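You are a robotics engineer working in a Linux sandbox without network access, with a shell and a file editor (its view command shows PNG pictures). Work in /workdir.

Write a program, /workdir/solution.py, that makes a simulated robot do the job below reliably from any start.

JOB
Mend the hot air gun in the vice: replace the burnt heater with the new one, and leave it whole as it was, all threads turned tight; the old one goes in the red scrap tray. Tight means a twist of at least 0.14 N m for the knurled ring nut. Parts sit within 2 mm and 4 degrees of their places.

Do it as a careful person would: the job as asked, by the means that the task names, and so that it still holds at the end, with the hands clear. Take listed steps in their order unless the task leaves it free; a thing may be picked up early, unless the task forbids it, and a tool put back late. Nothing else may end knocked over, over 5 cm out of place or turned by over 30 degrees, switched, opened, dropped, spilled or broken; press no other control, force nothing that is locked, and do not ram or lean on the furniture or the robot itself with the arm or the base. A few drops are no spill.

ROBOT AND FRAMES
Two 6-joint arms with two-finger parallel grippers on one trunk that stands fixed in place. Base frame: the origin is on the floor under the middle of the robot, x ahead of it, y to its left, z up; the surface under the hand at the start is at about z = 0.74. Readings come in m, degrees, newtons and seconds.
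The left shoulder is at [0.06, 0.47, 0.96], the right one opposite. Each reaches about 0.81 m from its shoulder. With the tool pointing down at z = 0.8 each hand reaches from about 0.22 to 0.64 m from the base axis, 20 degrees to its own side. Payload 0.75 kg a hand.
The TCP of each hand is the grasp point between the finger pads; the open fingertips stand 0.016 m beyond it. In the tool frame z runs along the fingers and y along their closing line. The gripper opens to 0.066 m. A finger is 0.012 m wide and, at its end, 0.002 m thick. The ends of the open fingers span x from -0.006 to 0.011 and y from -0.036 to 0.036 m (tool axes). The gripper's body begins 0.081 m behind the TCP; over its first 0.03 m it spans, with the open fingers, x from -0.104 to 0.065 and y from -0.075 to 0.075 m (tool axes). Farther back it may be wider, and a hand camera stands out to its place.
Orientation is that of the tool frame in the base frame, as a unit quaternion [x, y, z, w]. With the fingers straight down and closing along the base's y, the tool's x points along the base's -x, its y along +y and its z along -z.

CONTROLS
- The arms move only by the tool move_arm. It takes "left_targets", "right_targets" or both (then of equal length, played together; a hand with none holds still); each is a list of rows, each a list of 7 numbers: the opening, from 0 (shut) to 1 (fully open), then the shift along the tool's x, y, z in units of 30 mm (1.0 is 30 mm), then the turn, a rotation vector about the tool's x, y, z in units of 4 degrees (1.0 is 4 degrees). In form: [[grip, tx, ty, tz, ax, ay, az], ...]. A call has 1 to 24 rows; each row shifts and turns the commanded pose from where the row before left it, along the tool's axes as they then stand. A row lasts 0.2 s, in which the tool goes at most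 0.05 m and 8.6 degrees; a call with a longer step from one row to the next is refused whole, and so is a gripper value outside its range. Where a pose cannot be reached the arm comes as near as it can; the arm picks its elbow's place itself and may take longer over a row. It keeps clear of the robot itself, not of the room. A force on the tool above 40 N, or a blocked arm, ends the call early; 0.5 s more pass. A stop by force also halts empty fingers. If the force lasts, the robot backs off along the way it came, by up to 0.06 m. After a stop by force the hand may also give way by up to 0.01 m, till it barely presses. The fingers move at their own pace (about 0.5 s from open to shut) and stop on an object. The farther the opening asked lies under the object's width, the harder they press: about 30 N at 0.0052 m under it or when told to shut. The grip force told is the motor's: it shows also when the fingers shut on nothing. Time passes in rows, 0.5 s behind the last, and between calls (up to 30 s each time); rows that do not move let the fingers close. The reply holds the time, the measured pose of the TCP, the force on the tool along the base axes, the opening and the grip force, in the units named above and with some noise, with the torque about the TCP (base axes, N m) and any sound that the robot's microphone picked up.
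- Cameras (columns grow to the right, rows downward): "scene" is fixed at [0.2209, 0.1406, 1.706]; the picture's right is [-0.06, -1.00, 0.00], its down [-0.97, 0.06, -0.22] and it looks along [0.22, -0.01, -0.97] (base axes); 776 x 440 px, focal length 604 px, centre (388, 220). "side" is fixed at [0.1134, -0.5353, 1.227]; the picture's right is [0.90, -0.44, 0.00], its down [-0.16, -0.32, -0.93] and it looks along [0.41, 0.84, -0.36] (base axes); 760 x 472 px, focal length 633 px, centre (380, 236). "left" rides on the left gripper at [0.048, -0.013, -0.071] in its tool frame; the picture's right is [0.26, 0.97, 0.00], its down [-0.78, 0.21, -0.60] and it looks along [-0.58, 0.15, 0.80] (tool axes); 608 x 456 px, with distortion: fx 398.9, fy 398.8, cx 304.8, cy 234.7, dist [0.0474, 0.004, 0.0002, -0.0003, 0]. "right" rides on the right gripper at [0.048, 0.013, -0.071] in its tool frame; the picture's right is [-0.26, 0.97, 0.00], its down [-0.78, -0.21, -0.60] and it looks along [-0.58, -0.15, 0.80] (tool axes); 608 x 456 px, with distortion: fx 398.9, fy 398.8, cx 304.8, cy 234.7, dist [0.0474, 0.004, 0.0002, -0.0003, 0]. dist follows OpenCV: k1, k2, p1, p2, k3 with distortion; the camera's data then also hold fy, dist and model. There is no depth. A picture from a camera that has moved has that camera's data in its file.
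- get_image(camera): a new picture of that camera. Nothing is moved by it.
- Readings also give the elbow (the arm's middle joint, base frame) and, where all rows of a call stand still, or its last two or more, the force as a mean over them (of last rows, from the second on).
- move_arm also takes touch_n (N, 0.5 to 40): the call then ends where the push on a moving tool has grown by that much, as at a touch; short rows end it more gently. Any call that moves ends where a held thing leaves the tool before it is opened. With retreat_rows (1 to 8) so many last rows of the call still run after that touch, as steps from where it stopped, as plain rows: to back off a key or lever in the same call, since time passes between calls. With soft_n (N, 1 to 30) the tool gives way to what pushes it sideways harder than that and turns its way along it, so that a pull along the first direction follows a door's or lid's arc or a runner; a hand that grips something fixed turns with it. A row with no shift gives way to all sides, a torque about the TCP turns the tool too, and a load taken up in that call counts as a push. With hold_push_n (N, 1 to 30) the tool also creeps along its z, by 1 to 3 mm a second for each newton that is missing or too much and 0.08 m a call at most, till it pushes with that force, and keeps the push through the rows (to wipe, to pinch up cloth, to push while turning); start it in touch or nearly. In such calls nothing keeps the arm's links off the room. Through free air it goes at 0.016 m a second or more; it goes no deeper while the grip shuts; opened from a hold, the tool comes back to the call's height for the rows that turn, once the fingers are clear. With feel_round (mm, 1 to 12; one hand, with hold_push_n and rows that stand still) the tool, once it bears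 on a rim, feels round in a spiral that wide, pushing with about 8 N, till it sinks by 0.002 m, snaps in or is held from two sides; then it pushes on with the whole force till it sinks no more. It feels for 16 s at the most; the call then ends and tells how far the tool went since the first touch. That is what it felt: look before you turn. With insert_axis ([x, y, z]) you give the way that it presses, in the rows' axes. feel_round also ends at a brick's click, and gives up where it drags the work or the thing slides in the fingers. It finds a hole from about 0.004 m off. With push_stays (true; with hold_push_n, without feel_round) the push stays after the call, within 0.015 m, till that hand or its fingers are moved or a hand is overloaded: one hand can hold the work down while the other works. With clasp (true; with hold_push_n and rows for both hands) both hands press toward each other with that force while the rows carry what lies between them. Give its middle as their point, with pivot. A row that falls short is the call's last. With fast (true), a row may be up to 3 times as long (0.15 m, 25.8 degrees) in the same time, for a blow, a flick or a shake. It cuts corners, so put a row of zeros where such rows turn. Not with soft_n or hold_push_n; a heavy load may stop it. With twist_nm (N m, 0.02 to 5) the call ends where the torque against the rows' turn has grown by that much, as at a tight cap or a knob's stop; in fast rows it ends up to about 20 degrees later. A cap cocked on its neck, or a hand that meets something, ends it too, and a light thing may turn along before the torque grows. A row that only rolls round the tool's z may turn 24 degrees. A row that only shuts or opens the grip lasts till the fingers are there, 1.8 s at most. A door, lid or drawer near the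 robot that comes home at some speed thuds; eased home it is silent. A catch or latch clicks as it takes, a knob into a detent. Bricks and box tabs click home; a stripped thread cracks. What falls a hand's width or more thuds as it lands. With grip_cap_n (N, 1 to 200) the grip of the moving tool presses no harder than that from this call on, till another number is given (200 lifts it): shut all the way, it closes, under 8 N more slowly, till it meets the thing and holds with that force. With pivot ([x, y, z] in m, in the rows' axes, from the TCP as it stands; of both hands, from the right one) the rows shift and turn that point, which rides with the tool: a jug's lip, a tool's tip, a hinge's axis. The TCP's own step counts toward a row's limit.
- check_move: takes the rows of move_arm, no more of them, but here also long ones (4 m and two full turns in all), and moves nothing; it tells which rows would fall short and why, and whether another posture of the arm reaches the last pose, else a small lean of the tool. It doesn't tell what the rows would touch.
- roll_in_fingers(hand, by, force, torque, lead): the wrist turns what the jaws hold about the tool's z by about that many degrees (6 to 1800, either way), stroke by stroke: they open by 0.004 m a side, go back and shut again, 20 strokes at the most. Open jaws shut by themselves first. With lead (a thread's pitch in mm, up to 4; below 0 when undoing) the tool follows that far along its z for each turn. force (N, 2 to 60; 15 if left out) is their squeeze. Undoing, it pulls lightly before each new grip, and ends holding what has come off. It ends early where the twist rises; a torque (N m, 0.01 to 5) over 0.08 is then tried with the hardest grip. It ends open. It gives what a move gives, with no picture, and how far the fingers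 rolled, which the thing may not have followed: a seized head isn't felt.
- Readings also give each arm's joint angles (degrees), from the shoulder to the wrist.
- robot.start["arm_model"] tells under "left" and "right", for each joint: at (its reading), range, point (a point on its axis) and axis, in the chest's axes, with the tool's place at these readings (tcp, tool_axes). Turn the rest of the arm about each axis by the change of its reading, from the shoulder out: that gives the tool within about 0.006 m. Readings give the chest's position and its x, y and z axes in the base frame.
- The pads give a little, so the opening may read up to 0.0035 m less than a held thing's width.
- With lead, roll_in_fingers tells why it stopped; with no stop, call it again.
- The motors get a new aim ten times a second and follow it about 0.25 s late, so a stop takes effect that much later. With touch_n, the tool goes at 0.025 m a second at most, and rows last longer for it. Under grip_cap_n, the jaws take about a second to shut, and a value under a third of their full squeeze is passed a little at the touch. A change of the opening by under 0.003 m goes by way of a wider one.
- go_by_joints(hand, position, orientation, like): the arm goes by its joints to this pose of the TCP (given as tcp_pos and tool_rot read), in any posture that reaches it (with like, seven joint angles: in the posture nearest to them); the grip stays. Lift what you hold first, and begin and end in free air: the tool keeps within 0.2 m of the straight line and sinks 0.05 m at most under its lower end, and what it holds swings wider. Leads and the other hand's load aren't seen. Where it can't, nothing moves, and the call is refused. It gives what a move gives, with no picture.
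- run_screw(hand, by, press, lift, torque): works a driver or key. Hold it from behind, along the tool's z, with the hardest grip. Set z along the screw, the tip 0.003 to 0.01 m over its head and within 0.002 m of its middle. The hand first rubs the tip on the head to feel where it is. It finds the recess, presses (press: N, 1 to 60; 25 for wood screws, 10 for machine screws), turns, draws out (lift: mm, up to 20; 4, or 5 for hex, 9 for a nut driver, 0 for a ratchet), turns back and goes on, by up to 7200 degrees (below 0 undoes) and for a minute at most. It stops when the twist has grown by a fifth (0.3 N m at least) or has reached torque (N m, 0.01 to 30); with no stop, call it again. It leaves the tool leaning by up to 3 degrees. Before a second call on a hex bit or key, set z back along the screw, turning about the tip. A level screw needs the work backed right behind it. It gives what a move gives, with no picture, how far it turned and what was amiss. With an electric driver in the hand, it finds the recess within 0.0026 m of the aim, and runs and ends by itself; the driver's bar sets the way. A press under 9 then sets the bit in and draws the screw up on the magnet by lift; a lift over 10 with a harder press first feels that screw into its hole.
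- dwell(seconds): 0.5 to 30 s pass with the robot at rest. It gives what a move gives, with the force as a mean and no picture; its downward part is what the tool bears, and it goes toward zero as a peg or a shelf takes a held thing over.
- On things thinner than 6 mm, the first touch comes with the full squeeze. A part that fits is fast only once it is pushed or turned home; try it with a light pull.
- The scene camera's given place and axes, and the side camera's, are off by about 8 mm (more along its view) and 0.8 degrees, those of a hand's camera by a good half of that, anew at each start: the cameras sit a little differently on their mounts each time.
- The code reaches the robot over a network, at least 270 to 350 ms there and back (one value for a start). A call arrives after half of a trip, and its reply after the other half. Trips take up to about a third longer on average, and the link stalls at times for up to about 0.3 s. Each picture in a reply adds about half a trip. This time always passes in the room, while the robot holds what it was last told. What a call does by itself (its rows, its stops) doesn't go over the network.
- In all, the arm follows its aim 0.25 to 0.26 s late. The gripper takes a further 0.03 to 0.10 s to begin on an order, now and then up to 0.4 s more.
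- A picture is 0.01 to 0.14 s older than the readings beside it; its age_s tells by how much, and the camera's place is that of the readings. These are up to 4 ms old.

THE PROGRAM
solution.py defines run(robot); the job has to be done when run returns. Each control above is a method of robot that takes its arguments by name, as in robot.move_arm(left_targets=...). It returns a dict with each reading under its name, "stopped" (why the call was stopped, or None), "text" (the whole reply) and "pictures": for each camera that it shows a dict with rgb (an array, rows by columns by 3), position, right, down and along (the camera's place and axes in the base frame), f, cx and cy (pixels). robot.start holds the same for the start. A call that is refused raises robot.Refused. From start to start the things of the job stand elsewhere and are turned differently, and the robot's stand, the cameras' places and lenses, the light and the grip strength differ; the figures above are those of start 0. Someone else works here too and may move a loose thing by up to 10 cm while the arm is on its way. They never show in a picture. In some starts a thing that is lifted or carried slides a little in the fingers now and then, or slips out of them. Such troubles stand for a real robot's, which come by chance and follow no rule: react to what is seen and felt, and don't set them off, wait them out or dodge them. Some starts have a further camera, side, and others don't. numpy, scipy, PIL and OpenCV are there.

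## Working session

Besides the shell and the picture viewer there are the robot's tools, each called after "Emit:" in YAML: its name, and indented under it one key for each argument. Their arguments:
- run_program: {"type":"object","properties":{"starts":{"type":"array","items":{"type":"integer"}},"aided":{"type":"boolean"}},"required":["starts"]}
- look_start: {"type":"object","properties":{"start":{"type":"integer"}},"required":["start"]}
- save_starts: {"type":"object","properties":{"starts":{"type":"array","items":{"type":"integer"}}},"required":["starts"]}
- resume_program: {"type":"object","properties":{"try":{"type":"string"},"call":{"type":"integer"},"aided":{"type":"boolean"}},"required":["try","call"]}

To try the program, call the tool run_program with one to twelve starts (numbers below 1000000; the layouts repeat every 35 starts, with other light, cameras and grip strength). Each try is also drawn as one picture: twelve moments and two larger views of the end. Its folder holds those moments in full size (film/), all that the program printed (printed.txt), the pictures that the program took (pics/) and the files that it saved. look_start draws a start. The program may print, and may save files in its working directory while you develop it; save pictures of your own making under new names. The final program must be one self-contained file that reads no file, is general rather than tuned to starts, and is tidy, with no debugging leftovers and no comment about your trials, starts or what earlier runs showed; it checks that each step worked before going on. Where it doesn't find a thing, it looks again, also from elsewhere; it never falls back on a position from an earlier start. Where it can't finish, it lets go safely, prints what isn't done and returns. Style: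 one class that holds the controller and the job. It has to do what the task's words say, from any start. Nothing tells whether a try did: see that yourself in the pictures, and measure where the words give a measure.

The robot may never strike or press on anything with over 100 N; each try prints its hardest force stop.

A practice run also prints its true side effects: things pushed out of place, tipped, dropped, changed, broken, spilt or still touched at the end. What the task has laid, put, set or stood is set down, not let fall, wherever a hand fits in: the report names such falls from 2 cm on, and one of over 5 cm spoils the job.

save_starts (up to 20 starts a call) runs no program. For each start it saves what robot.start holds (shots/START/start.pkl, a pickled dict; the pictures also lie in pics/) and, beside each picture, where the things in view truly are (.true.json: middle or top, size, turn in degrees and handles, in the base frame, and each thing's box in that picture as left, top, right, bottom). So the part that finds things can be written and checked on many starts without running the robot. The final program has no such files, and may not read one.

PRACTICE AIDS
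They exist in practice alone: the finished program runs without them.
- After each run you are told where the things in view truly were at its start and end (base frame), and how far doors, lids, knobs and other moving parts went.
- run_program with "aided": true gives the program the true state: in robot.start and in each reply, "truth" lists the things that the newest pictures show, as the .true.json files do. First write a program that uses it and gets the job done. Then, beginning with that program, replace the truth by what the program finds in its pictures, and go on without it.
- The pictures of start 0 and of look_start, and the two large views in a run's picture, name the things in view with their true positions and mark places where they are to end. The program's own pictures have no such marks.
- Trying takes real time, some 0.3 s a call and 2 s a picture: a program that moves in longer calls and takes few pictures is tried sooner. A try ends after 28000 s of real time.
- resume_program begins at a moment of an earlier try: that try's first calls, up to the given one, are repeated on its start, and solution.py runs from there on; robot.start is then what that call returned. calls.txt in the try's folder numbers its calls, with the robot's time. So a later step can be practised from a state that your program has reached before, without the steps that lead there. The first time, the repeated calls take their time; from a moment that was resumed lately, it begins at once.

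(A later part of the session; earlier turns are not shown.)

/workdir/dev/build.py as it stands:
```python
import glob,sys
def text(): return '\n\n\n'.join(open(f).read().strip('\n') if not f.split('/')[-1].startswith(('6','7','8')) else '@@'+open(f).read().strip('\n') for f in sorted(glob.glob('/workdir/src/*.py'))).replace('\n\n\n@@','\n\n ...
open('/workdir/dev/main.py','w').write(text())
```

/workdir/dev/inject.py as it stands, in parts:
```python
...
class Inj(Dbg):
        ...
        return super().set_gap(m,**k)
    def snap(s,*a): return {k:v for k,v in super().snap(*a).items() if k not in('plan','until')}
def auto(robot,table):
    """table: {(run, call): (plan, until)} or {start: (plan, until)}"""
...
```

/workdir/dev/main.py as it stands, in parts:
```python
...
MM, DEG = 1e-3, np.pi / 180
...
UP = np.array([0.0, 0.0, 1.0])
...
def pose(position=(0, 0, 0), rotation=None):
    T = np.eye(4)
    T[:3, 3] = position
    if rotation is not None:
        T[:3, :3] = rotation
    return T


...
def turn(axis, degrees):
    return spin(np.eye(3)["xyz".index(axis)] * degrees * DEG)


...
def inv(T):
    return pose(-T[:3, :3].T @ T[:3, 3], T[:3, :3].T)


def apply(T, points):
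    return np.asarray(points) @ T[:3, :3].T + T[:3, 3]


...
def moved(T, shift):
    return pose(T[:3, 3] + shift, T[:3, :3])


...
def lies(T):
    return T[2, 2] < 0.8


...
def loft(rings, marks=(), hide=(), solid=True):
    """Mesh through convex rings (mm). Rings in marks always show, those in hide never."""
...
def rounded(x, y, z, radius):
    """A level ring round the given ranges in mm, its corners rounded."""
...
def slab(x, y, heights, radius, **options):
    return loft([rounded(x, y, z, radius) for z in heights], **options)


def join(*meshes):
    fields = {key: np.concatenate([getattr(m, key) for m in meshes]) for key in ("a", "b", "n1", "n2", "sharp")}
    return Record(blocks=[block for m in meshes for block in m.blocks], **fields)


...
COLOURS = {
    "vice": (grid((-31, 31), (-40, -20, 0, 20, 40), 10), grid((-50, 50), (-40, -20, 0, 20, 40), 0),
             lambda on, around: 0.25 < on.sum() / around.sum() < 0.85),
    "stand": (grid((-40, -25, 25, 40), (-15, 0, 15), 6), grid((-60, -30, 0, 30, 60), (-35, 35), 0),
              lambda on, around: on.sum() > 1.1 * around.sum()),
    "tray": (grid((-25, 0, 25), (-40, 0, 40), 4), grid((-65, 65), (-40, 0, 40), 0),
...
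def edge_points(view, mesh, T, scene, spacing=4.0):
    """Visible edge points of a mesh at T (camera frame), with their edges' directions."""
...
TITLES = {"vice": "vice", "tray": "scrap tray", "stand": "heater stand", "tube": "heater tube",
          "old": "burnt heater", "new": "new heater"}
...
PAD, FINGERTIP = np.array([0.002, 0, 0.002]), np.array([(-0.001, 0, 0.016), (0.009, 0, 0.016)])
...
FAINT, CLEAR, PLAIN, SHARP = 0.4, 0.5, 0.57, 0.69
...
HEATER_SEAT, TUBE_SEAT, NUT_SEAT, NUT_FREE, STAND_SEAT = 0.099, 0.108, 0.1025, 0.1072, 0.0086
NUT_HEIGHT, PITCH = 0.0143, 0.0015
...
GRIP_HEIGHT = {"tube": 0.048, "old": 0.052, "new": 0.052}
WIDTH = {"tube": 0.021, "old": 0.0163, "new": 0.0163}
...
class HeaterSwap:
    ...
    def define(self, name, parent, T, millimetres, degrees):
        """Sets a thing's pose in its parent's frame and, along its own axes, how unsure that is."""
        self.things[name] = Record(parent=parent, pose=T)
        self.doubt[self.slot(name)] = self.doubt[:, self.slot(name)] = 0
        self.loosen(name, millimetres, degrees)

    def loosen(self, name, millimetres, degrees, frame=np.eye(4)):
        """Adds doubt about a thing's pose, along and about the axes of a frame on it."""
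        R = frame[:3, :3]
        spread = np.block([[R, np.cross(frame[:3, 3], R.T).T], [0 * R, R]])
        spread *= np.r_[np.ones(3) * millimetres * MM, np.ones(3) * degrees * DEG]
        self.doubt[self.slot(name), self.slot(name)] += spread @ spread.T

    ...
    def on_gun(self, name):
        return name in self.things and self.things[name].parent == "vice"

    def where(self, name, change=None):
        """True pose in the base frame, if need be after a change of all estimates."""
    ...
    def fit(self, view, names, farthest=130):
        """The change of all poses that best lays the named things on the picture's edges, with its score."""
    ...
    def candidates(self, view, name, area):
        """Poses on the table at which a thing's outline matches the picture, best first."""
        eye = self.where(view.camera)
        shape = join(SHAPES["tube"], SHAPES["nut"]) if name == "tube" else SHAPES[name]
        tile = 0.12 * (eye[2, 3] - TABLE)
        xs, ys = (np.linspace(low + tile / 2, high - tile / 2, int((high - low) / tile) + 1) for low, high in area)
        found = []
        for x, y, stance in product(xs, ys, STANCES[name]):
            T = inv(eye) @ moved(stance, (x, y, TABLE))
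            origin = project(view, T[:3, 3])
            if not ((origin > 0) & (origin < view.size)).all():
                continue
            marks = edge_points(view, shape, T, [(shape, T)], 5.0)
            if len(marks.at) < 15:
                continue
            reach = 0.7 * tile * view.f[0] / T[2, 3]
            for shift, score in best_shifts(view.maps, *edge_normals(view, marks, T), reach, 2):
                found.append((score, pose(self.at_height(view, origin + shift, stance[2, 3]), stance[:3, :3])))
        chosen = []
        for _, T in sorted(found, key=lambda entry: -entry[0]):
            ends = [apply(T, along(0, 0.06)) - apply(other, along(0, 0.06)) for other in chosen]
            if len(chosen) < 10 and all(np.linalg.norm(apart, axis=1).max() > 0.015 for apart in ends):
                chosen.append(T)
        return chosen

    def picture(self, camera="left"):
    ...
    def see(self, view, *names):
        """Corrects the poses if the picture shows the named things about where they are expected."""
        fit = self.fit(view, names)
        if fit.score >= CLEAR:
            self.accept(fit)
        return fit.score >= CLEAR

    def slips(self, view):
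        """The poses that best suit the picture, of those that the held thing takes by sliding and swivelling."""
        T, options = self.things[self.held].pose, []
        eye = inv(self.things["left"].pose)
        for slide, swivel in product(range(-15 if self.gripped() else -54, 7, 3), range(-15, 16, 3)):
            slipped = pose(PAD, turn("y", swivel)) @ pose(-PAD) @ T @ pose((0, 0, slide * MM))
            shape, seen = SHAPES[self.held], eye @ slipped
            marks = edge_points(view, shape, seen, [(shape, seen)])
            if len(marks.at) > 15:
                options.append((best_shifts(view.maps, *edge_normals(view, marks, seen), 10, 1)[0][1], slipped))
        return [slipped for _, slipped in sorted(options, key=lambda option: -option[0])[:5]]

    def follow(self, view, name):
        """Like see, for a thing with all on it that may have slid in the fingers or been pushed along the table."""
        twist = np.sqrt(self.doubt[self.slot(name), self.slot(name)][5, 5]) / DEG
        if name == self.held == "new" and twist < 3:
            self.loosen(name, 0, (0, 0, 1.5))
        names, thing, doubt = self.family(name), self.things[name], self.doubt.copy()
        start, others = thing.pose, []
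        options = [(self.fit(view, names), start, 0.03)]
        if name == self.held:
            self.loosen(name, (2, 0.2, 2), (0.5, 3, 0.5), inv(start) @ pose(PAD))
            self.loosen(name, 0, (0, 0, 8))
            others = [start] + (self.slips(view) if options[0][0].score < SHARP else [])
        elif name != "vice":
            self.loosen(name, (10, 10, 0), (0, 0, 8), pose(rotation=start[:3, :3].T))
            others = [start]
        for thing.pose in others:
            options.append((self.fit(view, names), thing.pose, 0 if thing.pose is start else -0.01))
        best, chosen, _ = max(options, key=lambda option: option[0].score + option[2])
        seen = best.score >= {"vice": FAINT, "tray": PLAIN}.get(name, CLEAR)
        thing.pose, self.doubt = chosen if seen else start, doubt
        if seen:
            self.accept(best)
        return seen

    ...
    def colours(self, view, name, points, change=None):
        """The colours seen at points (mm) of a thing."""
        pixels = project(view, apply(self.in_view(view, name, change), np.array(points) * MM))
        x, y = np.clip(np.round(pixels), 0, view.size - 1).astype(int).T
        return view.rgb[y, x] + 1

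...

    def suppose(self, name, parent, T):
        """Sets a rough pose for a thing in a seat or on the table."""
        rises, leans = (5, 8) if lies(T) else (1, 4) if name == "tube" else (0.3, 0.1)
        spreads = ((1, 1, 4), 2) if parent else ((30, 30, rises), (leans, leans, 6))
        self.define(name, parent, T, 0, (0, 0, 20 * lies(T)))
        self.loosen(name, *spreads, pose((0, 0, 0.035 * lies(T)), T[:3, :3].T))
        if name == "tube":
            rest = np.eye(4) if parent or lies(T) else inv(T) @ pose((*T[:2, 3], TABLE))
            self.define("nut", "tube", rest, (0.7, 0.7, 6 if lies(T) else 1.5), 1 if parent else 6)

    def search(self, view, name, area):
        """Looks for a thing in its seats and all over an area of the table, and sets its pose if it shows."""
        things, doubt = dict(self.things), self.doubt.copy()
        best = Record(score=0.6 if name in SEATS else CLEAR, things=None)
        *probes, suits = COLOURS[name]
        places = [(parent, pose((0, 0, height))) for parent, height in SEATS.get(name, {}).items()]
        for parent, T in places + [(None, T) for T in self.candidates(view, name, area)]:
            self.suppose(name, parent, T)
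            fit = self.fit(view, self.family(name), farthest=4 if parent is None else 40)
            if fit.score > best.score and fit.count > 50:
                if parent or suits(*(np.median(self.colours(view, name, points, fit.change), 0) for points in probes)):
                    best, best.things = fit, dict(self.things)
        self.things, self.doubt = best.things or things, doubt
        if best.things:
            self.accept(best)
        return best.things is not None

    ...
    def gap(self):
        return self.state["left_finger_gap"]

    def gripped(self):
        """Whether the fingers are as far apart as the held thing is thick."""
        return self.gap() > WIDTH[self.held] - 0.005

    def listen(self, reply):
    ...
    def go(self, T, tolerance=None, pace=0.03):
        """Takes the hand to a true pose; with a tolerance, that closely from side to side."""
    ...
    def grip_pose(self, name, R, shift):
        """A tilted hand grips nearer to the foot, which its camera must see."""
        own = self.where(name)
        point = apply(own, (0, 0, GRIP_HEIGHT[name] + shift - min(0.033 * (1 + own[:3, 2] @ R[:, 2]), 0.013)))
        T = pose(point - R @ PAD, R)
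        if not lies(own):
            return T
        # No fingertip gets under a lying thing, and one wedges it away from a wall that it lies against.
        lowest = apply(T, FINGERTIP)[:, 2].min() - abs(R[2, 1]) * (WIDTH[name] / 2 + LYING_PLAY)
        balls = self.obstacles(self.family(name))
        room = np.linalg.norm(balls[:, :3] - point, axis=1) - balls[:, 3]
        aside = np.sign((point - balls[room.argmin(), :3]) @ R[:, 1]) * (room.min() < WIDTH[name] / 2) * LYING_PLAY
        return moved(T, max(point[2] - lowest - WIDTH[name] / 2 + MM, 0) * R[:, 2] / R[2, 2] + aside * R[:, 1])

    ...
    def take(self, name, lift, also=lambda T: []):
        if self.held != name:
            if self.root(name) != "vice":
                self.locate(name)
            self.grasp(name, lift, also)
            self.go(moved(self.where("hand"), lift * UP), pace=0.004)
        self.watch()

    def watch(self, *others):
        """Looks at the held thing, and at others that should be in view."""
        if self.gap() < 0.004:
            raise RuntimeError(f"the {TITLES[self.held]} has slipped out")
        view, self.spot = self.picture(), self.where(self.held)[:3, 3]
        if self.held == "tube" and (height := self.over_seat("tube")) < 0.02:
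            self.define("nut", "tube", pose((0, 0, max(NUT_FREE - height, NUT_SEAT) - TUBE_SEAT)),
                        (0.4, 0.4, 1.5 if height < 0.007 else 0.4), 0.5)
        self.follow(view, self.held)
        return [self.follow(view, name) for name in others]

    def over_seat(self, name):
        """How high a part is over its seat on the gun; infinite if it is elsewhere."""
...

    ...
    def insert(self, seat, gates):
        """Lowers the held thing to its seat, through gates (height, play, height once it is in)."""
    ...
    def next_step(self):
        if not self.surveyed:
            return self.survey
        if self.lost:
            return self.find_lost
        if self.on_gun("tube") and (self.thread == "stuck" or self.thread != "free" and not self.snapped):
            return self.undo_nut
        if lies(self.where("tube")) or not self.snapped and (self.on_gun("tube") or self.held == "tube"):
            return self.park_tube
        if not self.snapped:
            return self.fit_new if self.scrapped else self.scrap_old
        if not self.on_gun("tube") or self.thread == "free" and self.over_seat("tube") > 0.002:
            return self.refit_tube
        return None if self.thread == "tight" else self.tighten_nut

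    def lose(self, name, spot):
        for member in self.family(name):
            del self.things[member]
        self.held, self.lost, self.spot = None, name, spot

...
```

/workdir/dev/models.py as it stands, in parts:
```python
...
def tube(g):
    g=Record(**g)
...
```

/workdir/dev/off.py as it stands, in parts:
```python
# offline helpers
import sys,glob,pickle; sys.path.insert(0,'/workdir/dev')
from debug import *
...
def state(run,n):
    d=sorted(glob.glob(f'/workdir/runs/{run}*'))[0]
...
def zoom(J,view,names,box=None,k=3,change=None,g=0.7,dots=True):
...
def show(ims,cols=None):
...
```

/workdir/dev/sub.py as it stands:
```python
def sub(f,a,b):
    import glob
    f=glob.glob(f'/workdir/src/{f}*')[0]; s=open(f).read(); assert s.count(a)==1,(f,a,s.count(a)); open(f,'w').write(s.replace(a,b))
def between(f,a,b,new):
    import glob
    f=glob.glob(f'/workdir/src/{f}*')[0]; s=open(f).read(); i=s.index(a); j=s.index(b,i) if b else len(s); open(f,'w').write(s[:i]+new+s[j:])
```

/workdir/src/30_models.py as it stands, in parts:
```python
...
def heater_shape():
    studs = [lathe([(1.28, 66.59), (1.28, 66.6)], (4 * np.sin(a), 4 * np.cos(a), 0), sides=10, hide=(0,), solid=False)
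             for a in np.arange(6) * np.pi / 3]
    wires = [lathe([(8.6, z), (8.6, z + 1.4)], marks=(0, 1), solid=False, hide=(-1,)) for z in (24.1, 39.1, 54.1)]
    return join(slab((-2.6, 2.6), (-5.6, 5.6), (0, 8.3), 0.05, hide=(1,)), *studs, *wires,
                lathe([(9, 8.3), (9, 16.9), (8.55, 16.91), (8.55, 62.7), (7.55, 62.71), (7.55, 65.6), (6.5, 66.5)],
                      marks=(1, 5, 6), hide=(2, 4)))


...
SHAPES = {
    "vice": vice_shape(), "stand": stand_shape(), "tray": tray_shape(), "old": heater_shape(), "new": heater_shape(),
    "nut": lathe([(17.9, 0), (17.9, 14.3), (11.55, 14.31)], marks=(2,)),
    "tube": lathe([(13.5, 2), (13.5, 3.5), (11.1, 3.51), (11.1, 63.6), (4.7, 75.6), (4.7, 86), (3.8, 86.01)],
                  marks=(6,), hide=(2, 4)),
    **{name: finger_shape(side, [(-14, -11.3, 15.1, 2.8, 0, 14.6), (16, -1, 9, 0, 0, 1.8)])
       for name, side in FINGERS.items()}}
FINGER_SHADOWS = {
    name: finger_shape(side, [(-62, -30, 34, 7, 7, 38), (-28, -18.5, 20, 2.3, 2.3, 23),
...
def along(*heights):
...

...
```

```bash
cd /workdir; cat > /tmp/e2.py <<'E'
import sys; sys.path.insert(0,'/workdir/dev')
from sub import *
sub('30','''    return join(slab((-2.6, 2.6), (-5.6, 5.6), (0, 8.3), 0.05, hide=(1,)), *studs, *wires,
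''','''    contacts = [loft([rounded((y - 1.2, y + 1.2), (0.9, 7.5), x, 0.05) for x in (2.99, 3)]
                     @ turn("x", -90) @ turn("z", face), hide=(0, -1), solid=False)
                for y in (-3, 3) for face in (-90, 90)]
    return join(slab((-2.9, 2.9), (-5.9, 5.9), (0, 8.3), 1, hide=(1,)), *studs, *wires, *contacts,
''')
sub('61','''    def slips(self, view):
        """The poses that best suit the picture, of those that the held thing takes by sliding and swivelling."""
        T, options = self.things[self.held].pose, []
        eye = inv(self.things["left"].pose)
        for slide, swivel in product(range(-15 if self.gripped() else -54, 7, 3), range(-15, 16, 3)):
''','''    def slips(self, view, far):
        """The poses that best suit the picture, of those that the held thing takes by sliding and swivelling."""
        T, options = self.things[self.held].pose, []
        eye, (millimetres, degrees) = inv(self.things["left"].pose), (54, 27) if far else (15, 15)
        for slide, swivel in product(range(-millimetres, 7, 3), range(-degrees, degrees + 1, 3)):
''')
sub('61','''            others = [start] + (self.slips(view) if options[0][0].score < SHARP else [])
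''','''            score = options[0][0].score
            others = [start] + (self.slips(view, score < FAINT or not self.gripped()) if score < SHARP else [])
''')
sub('70','''        """Whether the fingers are as far apart as the held thing is thick."""
        return self.gap() > WIDTH[self.held] - 0.005
''','''        """Whether the fingers have the held thing where it is thick."""
        return self.gap() > WIDTH[self.held] - 0.005 and apply(inv(self.things[self.held].pose), PAD)[2] < 0.072
''')
sub('82','''            self.go(moved(self.where("hand"), lift * UP), pace=0.004)
        self.watch()
''','''            self.go(moved(self.where("hand"), lift * UP), pace=0.004)
        self.watch()
        if not self.gripped():
            raise RuntimeError(f"the {TITLES[name]} has slid in the fingers")
''')
sub('82','''        if name == "tube":
            self.define("nut", "tube", pose((0, 0, NUT_SEAT - TUBE_SEAT)), 0.4, 0.5)
''','')
sub('82','''        if self.held == "tube" and (height := self.over_seat("tube")) < 0.02:
''','''        if self.held == "tube" and not lies(self.where("tube")):
            height = self.over_seat("tube")
''')
sub('82','''        """A tilted hand grips nearer to the foot, which its camera must see."""
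        own = self.where(name)
        point = apply(own, (0, 0, GRIP_HEIGHT[name] + shift - min(0.033 * (1 + own[:3, 2] @ R[:, 2]), 0.013)))
''','''        """A tilted hand grips nearer to the foot, which its camera must see; on the tube it keeps off the nut."""
        own = self.where(name)
        height = GRIP_HEIGHT[name] + shift - min(0.033 * (1 + own[:3, 2] @ R[:, 2]), 0.013)
        if name == "tube":
            nut = self.things["nut"].pose[2, 3] + NUT_HEIGHT / 2
            height = max(height, nut + 0.019) if nut < 0.038 else min(height, nut - 0.019)
        point = apply(own, (0, 0, height))
''')
sub('61','''    def suppose(self, name, parent, T):
        """Sets a rough pose for a thing in a seat or on the table."""
''','''    def suppose(self, name, parent, T, slide):
        """Sets a rough pose for a thing in a seat or on the table. The nut may have slid along a lying tube."""
''')
sub('61','''rest = np.eye(4) if parent''','''rest = pose((0, 0, slide * MM)) if parent''')
sub('61','''        for parent, T in places + [(None, T) for T in self.candidates(view, name, area)]:
            self.suppose(name, parent, T)
''','''        places += [(None, T, slide) for T in self.candidates(view, name, area)
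                   for slide in range(0, 60 if name == "tube" and lies(T) else 1, 10)]
        for parent, T, slide in places:
            self.suppose(name, parent, T, slide)
''')
sub('61','''(parent, pose((0, 0, height))) for''','''(parent, pose((0, 0, height)), 0) for''')
sub('60','''        shape = join(SHAPES["tube"], SHAPES["nut"]) if name == "tube" else SHAPES[name]
''','')
sub('60','''            marks = edge_points(view, shape, T, [(shape, T)], 5.0)
''','''            shape = TUBE_IN_NUT if name == "tube" and not lies(stance) else SHAPES[name]
            marks = edge_points(view, shape, T, [(shape, T)], 5.0)
''')
sub('30','''FINGER_SHADOWS = {''','''TUBE_IN_NUT = join(SHAPES["tube"], SHAPES["nut"])
FINGER_SHADOWS = {''')
sub('84','''        if lies(self.where("tube")) or not self.snapped and (self.on_gun("tube") or self.held == "tube"):
''','''        if lies(self.where("tube")) or not self.snapped and self.tube_in_the_way():
''')
sub('84','''    def lose(self''','''    def tube_in_the_way(self):
        """Whether the tube is on the gun, in the hand or beside a heater that has fallen."""
        if self.held or self.on_gun("tube"):
            return self.held in (None, "tube")
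        heaters = [self.where(name) for name in ("old", "new") if name in self.things]
        gaps = [apply(T, (0, 0, 0.033)) - self.where("tube")[:3, 3] for T in heaters if lies(T)]
        return any(np.linalg.norm(gap) < 0.055 for gap in gaps)

    def lose(self''')
E
python3 /tmp/e2.py; python3 dev/build.py; grep -n "def lies" -A3 src/*.py; grep -n '"tube": (along' src/30_models.py
cat > /tmp/t.py <<'E'
import sys,time; sys.path.insert(0,'/workdir/dev')
from off import *
s=SHAPES['new']; m=(abs(s.a[:,0])>.00298)&(s.a[:,2]<.008); print(np.unique(np.round(s.a[m]*1000),axis=0).tolist())
ims=[]
for n in (257,261,270,272,281):
    J,v=state('046_start12',n); J.follow(v,'vice'); t=time.time()
    ok=J.search(v,'tube',[(0.24,0.36),(0.13,0.25)])
    if ok:
        T=J.where('tube'); print(n,ok,apply(T,(0,0,.043))*1000,np.degrees(np.arccos(T[2,2])),round(J.fit(v,['tube','nut']).score,2),J.things['nut'].pose[:3,3]*1000,time.time()-t); ims.append(zoom(J,v,['tube','nut'],k=1))
    else: print(n,False,time.time()-t)
for n in (140,143,147):
    J,v=state('046_start12',n); t=time.time(); ok=J.follow(v,'tube'); T=J.where('tube'); print(n,ok,J.gripped(),apply(T,(0,0,.043))*1000,np.degrees(np.arccos(T[2,2])),J.truth['steel heater tube']['centre'],time.time()-t); ims.append(zoom(J,v,['tube','nut'],k=1))
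show([cv2.resize(i,(400,300)) for i in ims],4)
E
python3 /tmp/t.py
```

```text
src/10_math.py:90:def lies(T):
src/10_math.py-91-    return T[2, 2] < 0.8
src/10_math.py-92-
src/10_math.py-93-
94:    "tube": (along(5, 8), along(*range(30, 70, 5)), lambda nut, tube: nut.sum() < tube.sum()),
[[-3.0, -4.0, 1.0], [-3.0, -4.0, 7.0], [-3.0, -4.0, 8.0], [-3.0, -2.0, 1.0], [-3.0, -2.0, 7.0], [-3.0, -2.0, 8.0], [-3.0, 2.0, 1.0], [-3.0, 2.0, 7.0], [-3.0, 2.0, 8.0], [-3.0, 4.0, 1.0], [-3.0, 4.0, 7.0], [-3.0, 4.0, 8.0], [3.0, -4.0, 1.0], [3.0, -4.0, 7.0], [3.0, -4.0, 8.0], [3.0, -2.0, 1.0], [3.0, -2.0, 7.0], [3.0, -2.0, 8.0], [3.0, 2.0, 1.0], [3.0, 2.0, 7.0], [3.0, 2.0, 8.0], [3.0, 4.0, 1.0], [3.0, 4.0, 7.0], [3.0, 4.0, 8.0]]
257 False 5.361961841583252
261 True [300.4 188.7 753.7] 94.42858922851997 0.62 [-0.2  0.3 29. ] 6.005824327468872
270 True [297.7 186.3 758.8] 96.30488118540954 0.64 [-0.2  0.3 26.9] 6.080726146697998
272 False 4.535094976425171
281 True [300.5 179.  753.2] 96.66502898176765 0.61 [ 0.   0.7 19.5] 5.049677133560181
140 False True [298.9 143.5 815. ] 0.3934965353066393 [0.292, 0.147, 0.784] 2.9510180950164795
143 False True [406.7 105.5 976.9] 0.4455403629368655 [0.394, 0.108, 0.946] 2.926780939102173
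147 False True [407.5 106.5 959.3] 0.1382919240002749 [0.393, 0.111, 0.93] 3.2893669605255127
```

View /workdir/pics/z.png

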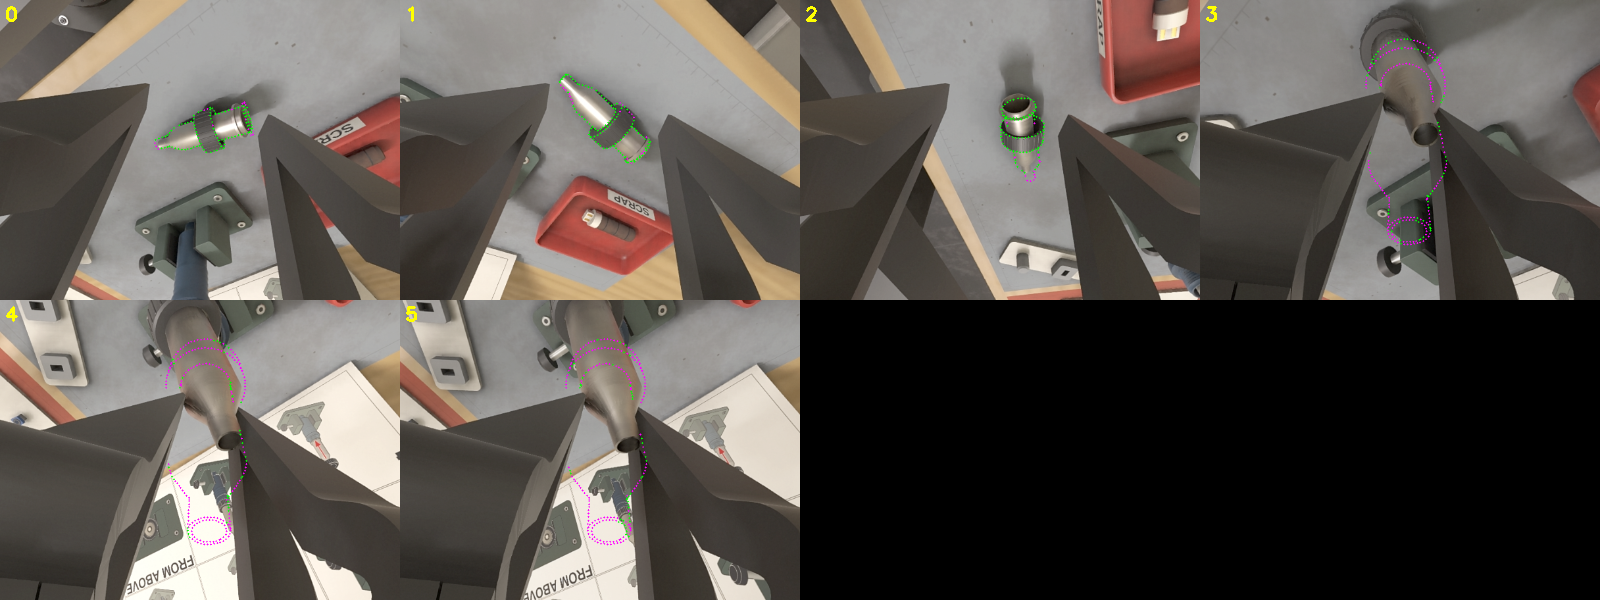

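```bash
cd /workdir; cat > /tmp/e3.py <<'E'
import sys; sys.path.insert(0,'/workdir/dev')
from sub import *
sub('61','''        eye, (millimetres, degrees) = inv(self.things["left"].pose), (54, 27) if far else (15, 15)
        for slide, swivel in product(range(-millimetres, 7, 3), range(-degrees, degrees + 1, 3)):
            slipped = pose(PAD, turn("y", swivel)) @ pose(-PAD) @ T @ pose((0, 0, slide * MM))
''','''        eye, tips = inv(self.things["left"].pose), FINGERTIP.mean(0)
        ranges = ((range(-54, 7, 3), range(-20, 21, 5), range(-21, 22, 7)) if far else
                  (range(-15, 7, 3), range(-15, 16, 3), [0]))
        for slide, swivel, lean in product(*ranges):
            turned = pose(tips, turn("x", lean)) @ pose(PAD - tips, turn("y", swivel)) @ pose(-PAD)
            slipped = turned @ T @ pose((0, 0, slide * MM))
''')
sub('61','''            self.loosen(name, (2, 0.2, 2), (0.5, 3, 0.5), inv(start) @ pose(PAD))
            self.loosen(name, 0, (0, 0, 8))
            score = options[0][0].score
            others = [start] + (self.slips(view, score < FAINT or not self.gripped()) if score < SHARP else [])
''','''            far = options[0][0].score < FAINT or not self.gripped()
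            self.loosen(name, (2, 1 if far else 0.2, 2), (3 if far else 0.5, 3, 0.5), inv(start) @ pose(PAD))
            self.loosen(name, 0, (0, 0, 8))
            others = [start] + (self.slips(view, far) if options[0][0].score < SHARP else [])
''')
sub('61','''            if fit.score > best.score and fit.count > 50:
                if parent or suits(*(np.median(self.colours(view, name, points, fit.change), 0) for points in probes)):
''','''            if fit.score > best.score and fit.count > 50:
                seen = (np.median(self.colours(view, *probe, fit.change), 0) for probe in zip(probed, probes))
                if parent or suits(*seen):
''')
sub('61','''        *probes, suits = COLOURS[name]
''','''        (*probes, suits), probed = COLOURS[name], ("nut" if name == "tube" else name, name)
''')
sub('30','''along(*range(30, 70, 5)), lambda''','''along(*range(10, 70, 5)), lambda''')
E
python3 /tmp/e3.py; python3 dev/build.py; python3 /tmp/t.py | tail -8; grep -c "fol FAIL.* H\[" runs/04[23]*/log.txt | grep -v ":0"
```

```text
257 True [297.5 186.2 755.8] 95.05718836191299 0.63 [-0.2  0.4 24.7] 4.96833610534668
261 True [300.4 188.7 753.7] 94.42858922851997 0.62 [-0.2  0.3 29. ] 5.580451011657715
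270 True [297.7 186.3 758.8] 96.30488118540954 0.64 [-0.2  0.3 26.9] 5.597287178039551
272 False 4.405328989028931
281 False 5.054495573043823
140 True False [294.8 146.  782.4] 8.76319405201822 [0.292, 0.147, 0.784] 4.170909643173218
143 True False [396.4 109.6 945.4] 18.79376604972051 [0.394, 0.108, 0.946] 4.086469650268555
147 True False [395.9 112.  927.9] 22.16838530366895 [0.393, 0.111, 0.93] 4.038873910903931
```

```bash
cd /workdir; python3 - <<'E'
s=open('dev/inject.py').read()
s=s.replace("    def snap(s,*a):","    def picture(s,*a):\n        if s.n>s.__dict__.setdefault('n0',s.n)+430 and not s.__dict__.get('cut'): s.cut=1; raise SystemExit('too long')\n        return super().picture(*a)\n    def snap(s,*a):").replace("not in('plan','until')","not in('plan','until','n0')")
open('dev/inject.py','w').write(s)
E
cat > solution.py <<'E'
import sys; sys.path.insert(0,'/workdir/dev')
from inject import auto
def run(robot): auto(robot,{
 ('046_start20',131):([],['refit_tube']),
 ('046_start12',253):([],['tighten_nut']),
 ('046_start5',167):([],['refit_tube']),
 12:([('refit_tube',0,.7)],['tighten_nut']),
 })
E
```

```text
(no output)
```

Emit:
resume_program:
  try: "046_start20"
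  call: 131
  aided: true

```text
start 20: the program ran to its end; ended at 452 s after 62 calls; force stops 0; side effects: none; picture: runs/047_start20/film.png
truly, at the start (base frame, m): steel heater tube middle [0.455, 0.105, 0.891], turned -90.0 degrees; new heater middle [0.395, -0.067, 0.782], turned -79.0 degrees; knurled ring nut middle [0.455, 0.105, 0.85], turned -90.0 degrees; scrap top [0.465, 0.275, 0.744], turned -87.0 degrees; earpiece middle [0.373, -0.163, 0.754], turned -95.0 degrees; heater stand middle [0.395, -0.067, 0.753], turned -79.0 degrees; wide camera middle [0.433, -0.163, 0.755], turned -98.0 degrees; main camera middle [0.373, -0.225, 0.755], turned -84.0 degrees; main board middle [0.433, -0.221, 0.754], turned -87.0 degrees; small parts board middle [0.445, -0.225, 0.746], turned -90.0 degrees; main board cover middle [0.505, -0.195, 0.752], turned -93.0 degrees; front camera middle [0.373, -0.283, 0.754], turned -86.0 degrees; copper shield can middle [0.433, -0.283, 0.752], turned -94.0 degrees; red scrap tray middle [0.465, 0.275, 0.754], turned -87.0 degrees; hot air gun leaflet middle [0.666, 0.123, 0.873], turned -90.0 degrees
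truly, at the end (base frame, m): steel heater tube middle [0.347, 0.246, 0.783], turned -83.0 degrees; new heater middle [0.455, 0.105, 0.871], turned 89.0 degrees; knurled ring nut middle [0.346, 0.245, 0.747], turned 106.0 degrees; burnt heater middle [0.462, 0.278, 0.753], turned -177.0 degrees; scrap top [0.465, 0.275, 0.744], turned -87.0 degrees; front camera middle [0.373, -0.283, 0.754], turned -86.0 degrees; red scrap tray middle [0.465, 0.275, 0.754], turned -87.0 degrees; main camera middle [0.373, -0.225, 0.755], turned -84.0 degrees; copper shield can middle [0.433, -0.283, 0.752], turned -94.0 degrees; main board middle [0.433, -0.221, 0.754], turned -87.0 degrees; earpiece middle [0.373, -0.163, 0.754], turned -95.0 degrees; empty phone frame middle [0.465, -0.45, 0.754], turned -90.0 degrees; small parts board middle [0.445, -0.225, 0.746], turned -90.0 degrees; vibration motor middle [0.505, -0.275, 0.754], turned -90.0 degrees; wide camera middle [0.433, -0.163, 0.755], turned -98.0 degrees; main board cover middle [0.505, -0.195, 0.752], turned -93.0 degrees
Done.
```

Emit:
resume_program:
  try: "046_start12"
  call: 253
  aided: true

```text
start 12: the program ran to its end; ended at 928 s after 136 calls; force stops 0; side effects: none; picture: runs/048_start12/film.png
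truly, at the start (base frame, m): steel heater tube middle [0.405, 0.105, 0.891], turned -90.0 degrees; new heater middle [0.312, -0.032, 0.782], turned -124.0 degrees; knurled ring nut middle [0.405, 0.105, 0.85], turned -90.0 degrees; scrap top [0.415, 0.275, 0.744], turned -87.0 degrees; heater stand middle [0.312, -0.032, 0.753], turned -124.0 degrees; earpiece middle [0.323, -0.163, 0.754], turned -95.0 degrees; wide camera middle [0.383, -0.163, 0.755], turned -98.0 degrees; main board middle [0.383, -0.221, 0.754], turned -87.0 degrees; main camera middle [0.323, -0.225, 0.755], turned -84.0 degrees; main board cover middle [0.455, -0.195, 0.752], turned -93.0 degrees; red scrap tray middle [0.415, 0.275, 0.754], turned -87.0 degrees; small parts board middle [0.395, -0.225, 0.746], turned -90.0 degrees; front camera middle [0.323, -0.283, 0.754], turned -86.0 degrees; copper shield can middle [0.383, -0.283, 0.752], turned -94.0 degrees; vibration motor middle [0.455, -0.275, 0.754], turned -90.0 degrees; hot air gun leaflet middle [0.653, 0.021, 0.873], turned -84.0 degrees
truly, at the end (base frame, m): steel heater tube middle [0.406, 0.105, 0.891], turned -147.0 degrees; new heater middle [0.405, 0.105, 0.871], turned -89.0 degrees; knurled ring nut middle [0.405, 0.105, 0.854], turned 83.0 degrees; burnt heater middle [0.407, 0.275, 0.753], turned -179.0 degrees; scrap top [0.415, 0.275, 0.744], turned -87.0 degrees; front camera middle [0.323, -0.283, 0.754], turned -86.0 degrees; red scrap tray middle [0.415, 0.275, 0.754], turned -87.0 degrees; main camera middle [0.323, -0.225, 0.755], turned -84.0 degrees; copper shield can middle [0.383, -0.283, 0.752], turned -94.0 degrees; main board middle [0.383, -0.221, 0.754], turned -87.0 degrees; empty phone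 frame middle [0.415, -0.45, 0.754], turned -90.0 degrees; earpiece middle [0.323, -0.163, 0.754], turned -95.0 degrees; small parts board middle [0.395, -0.225, 0.746], turned -90.0 degrees; vibration motor middle [0.455, -0.275, 0.754], turned -90.0 degrees; wide camera middle [0.383, -0.163, 0.755], turned -98.0 degrees; main board cover middle [0.455, -0.195, 0.752], turned -93.0 degrees
Done.
```

Emit:
resume_program:
  try: "046_start5"
  call: 167
  aided: true

```text
start 5: the program ran to its end; ended at 527 s after 62 calls; force stops 0; side effects: none; picture: runs/049_start5/film.png
truly, at the start (base frame, m): steel heater tube middle [0.505, 0.155, 0.891], turned -90.0 degrees; new heater middle [0.47, 0.02, 0.782], turned -115.0 degrees; knurled ring nut middle [0.505, 0.155, 0.85], turned -90.0 degrees; scrap top [0.515, 0.325, 0.744], turned -87.0 degrees; earpiece middle [0.423, -0.113, 0.754], turned -95.0 degrees; heater stand middle [0.47, 0.02, 0.753], turned -115.0 degrees; main camera middle [0.423, -0.175, 0.755], turned -84.0 degrees; wide camera middle [0.483, -0.113, 0.755], turned -98.0 degrees; red scrap tray middle [0.515, 0.325, 0.754], turned -87.0 degrees; main board middle [0.483, -0.171, 0.754], turned -87.0 degrees; small parts board middle [0.495, -0.175, 0.746], turned -90.0 degrees; copper shield can middle [0.483, -0.233, 0.752], turned -94.0 degrees; main board cover middle [0.555, -0.145, 0.752], turned -93.0 degrees; vibration motor middle [0.555, -0.225, 0.754], turned -90.0 degrees
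truly, at the end (base frame, m): steel heater tube middle [0.396, 0.255, 0.783], turned -87.0 degrees; new heater middle [0.505, 0.155, 0.871], turned -90.0 degrees; knurled ring nut middle [0.395, 0.255, 0.747], turned 109.0 degrees; burnt heater middle [0.511, 0.335, 0.753], turned -176.0 degrees; scrap top [0.515, 0.325, 0.744], turned -87.0 degrees; red scrap tray middle [0.515, 0.325, 0.754], turned -87.0 degrees; front camera middle [0.423, -0.233, 0.754], turned -86.0 degrees; main camera middle [0.423, -0.175, 0.755], turned -84.0 degrees; copper shield can middle [0.483, -0.233, 0.752], turned -94.0 degrees; empty phone frame middle [0.515, -0.4, 0.754], turned -90.0 degrees; main board middle [0.483, -0.171, 0.754], turned -87.0 degrees; earpiece middle [0.423, -0.113, 0.754], turned -95.0 degrees; small parts board middle [0.495, -0.175, 0.746], turned -90.0 degrees; vibration motor middle [0.555, -0.225, 0.754], turned -90.0 degrees; wide camera middle [0.483, -0.113, 0.755], turned -98.0 degrees
Done.
```

```bash
cd /workdir; cp -r src src_v10; for r in 047_start20 048_start12 049_start5; do echo $r; grep -E "=====|TROUBLE|!!|search|press" runs/$r/log.txt | sed 's/  */ /g' | cut -c1-130; done; awk 'length>120{print FILENAME": "FNR}' dev/main.py
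```

```text
047_start20
131 ===== park_tube t 305.1
148 ===== fit_new t 344.9
187 !! None ['heard: snap']
188 press [(4, 4.1), (7, 5.3), (11, 1.2)] [-0.1 -0.8 -3.3] True
191 ===== refit_tube t 444.2
048_start12
253 ===== refit_tube t 631.2
257 search tube False 
261 search tube False 
263 search tube False 
266 search tube False 
268 search tube False 
270 search tube True [307.2 229.1 757.7] tube[2.0 0.9 -2.4] t95.4/105
384 press [(6, 3.2), (8, -0.7)] [0.2 -0.3 -1.4] True
386 ===== tighten_nut t 918.4
049_start5
167 ===== fit_new t 396.8
211 press [(9, 5.2), (8, 5.4), (12, 0.6)] [-0.2 0.0 -2.3] False
214 ===== fit_new t 496.4
223 !! None ['heard: snap']
224 press [(0, 6.9), (9, 3.1)] [-0.1 -0.1 -1.3] True
227 ===== refit_tube t 521.0
```

```bash
cd /workdir; cat > solution.py <<'E'
import sys; sys.path.insert(0,'/workdir/dev')
from inject import auto
def run(robot): auto(robot,{
 12:([('refit_tube',0,.7)],['tighten_nut']),
 2:([('park_tube',1,.8)],['fit_new']),
 14:([('refit_tube',2,.4)],['tighten_nut']),
 16:([('fit_new',2,.5)],['refit_tube']),
 19:([('refit_tube',1,.9)],['tighten_nut']),
 24:([('park_tube',1,.3)],['fit_new']),
 26:([('fit_new',0,.8)],['refit_tube']),
 33:([('scrap_old',0,.9)],['fit_new']),
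 })
E
```

```text
(no output)
```

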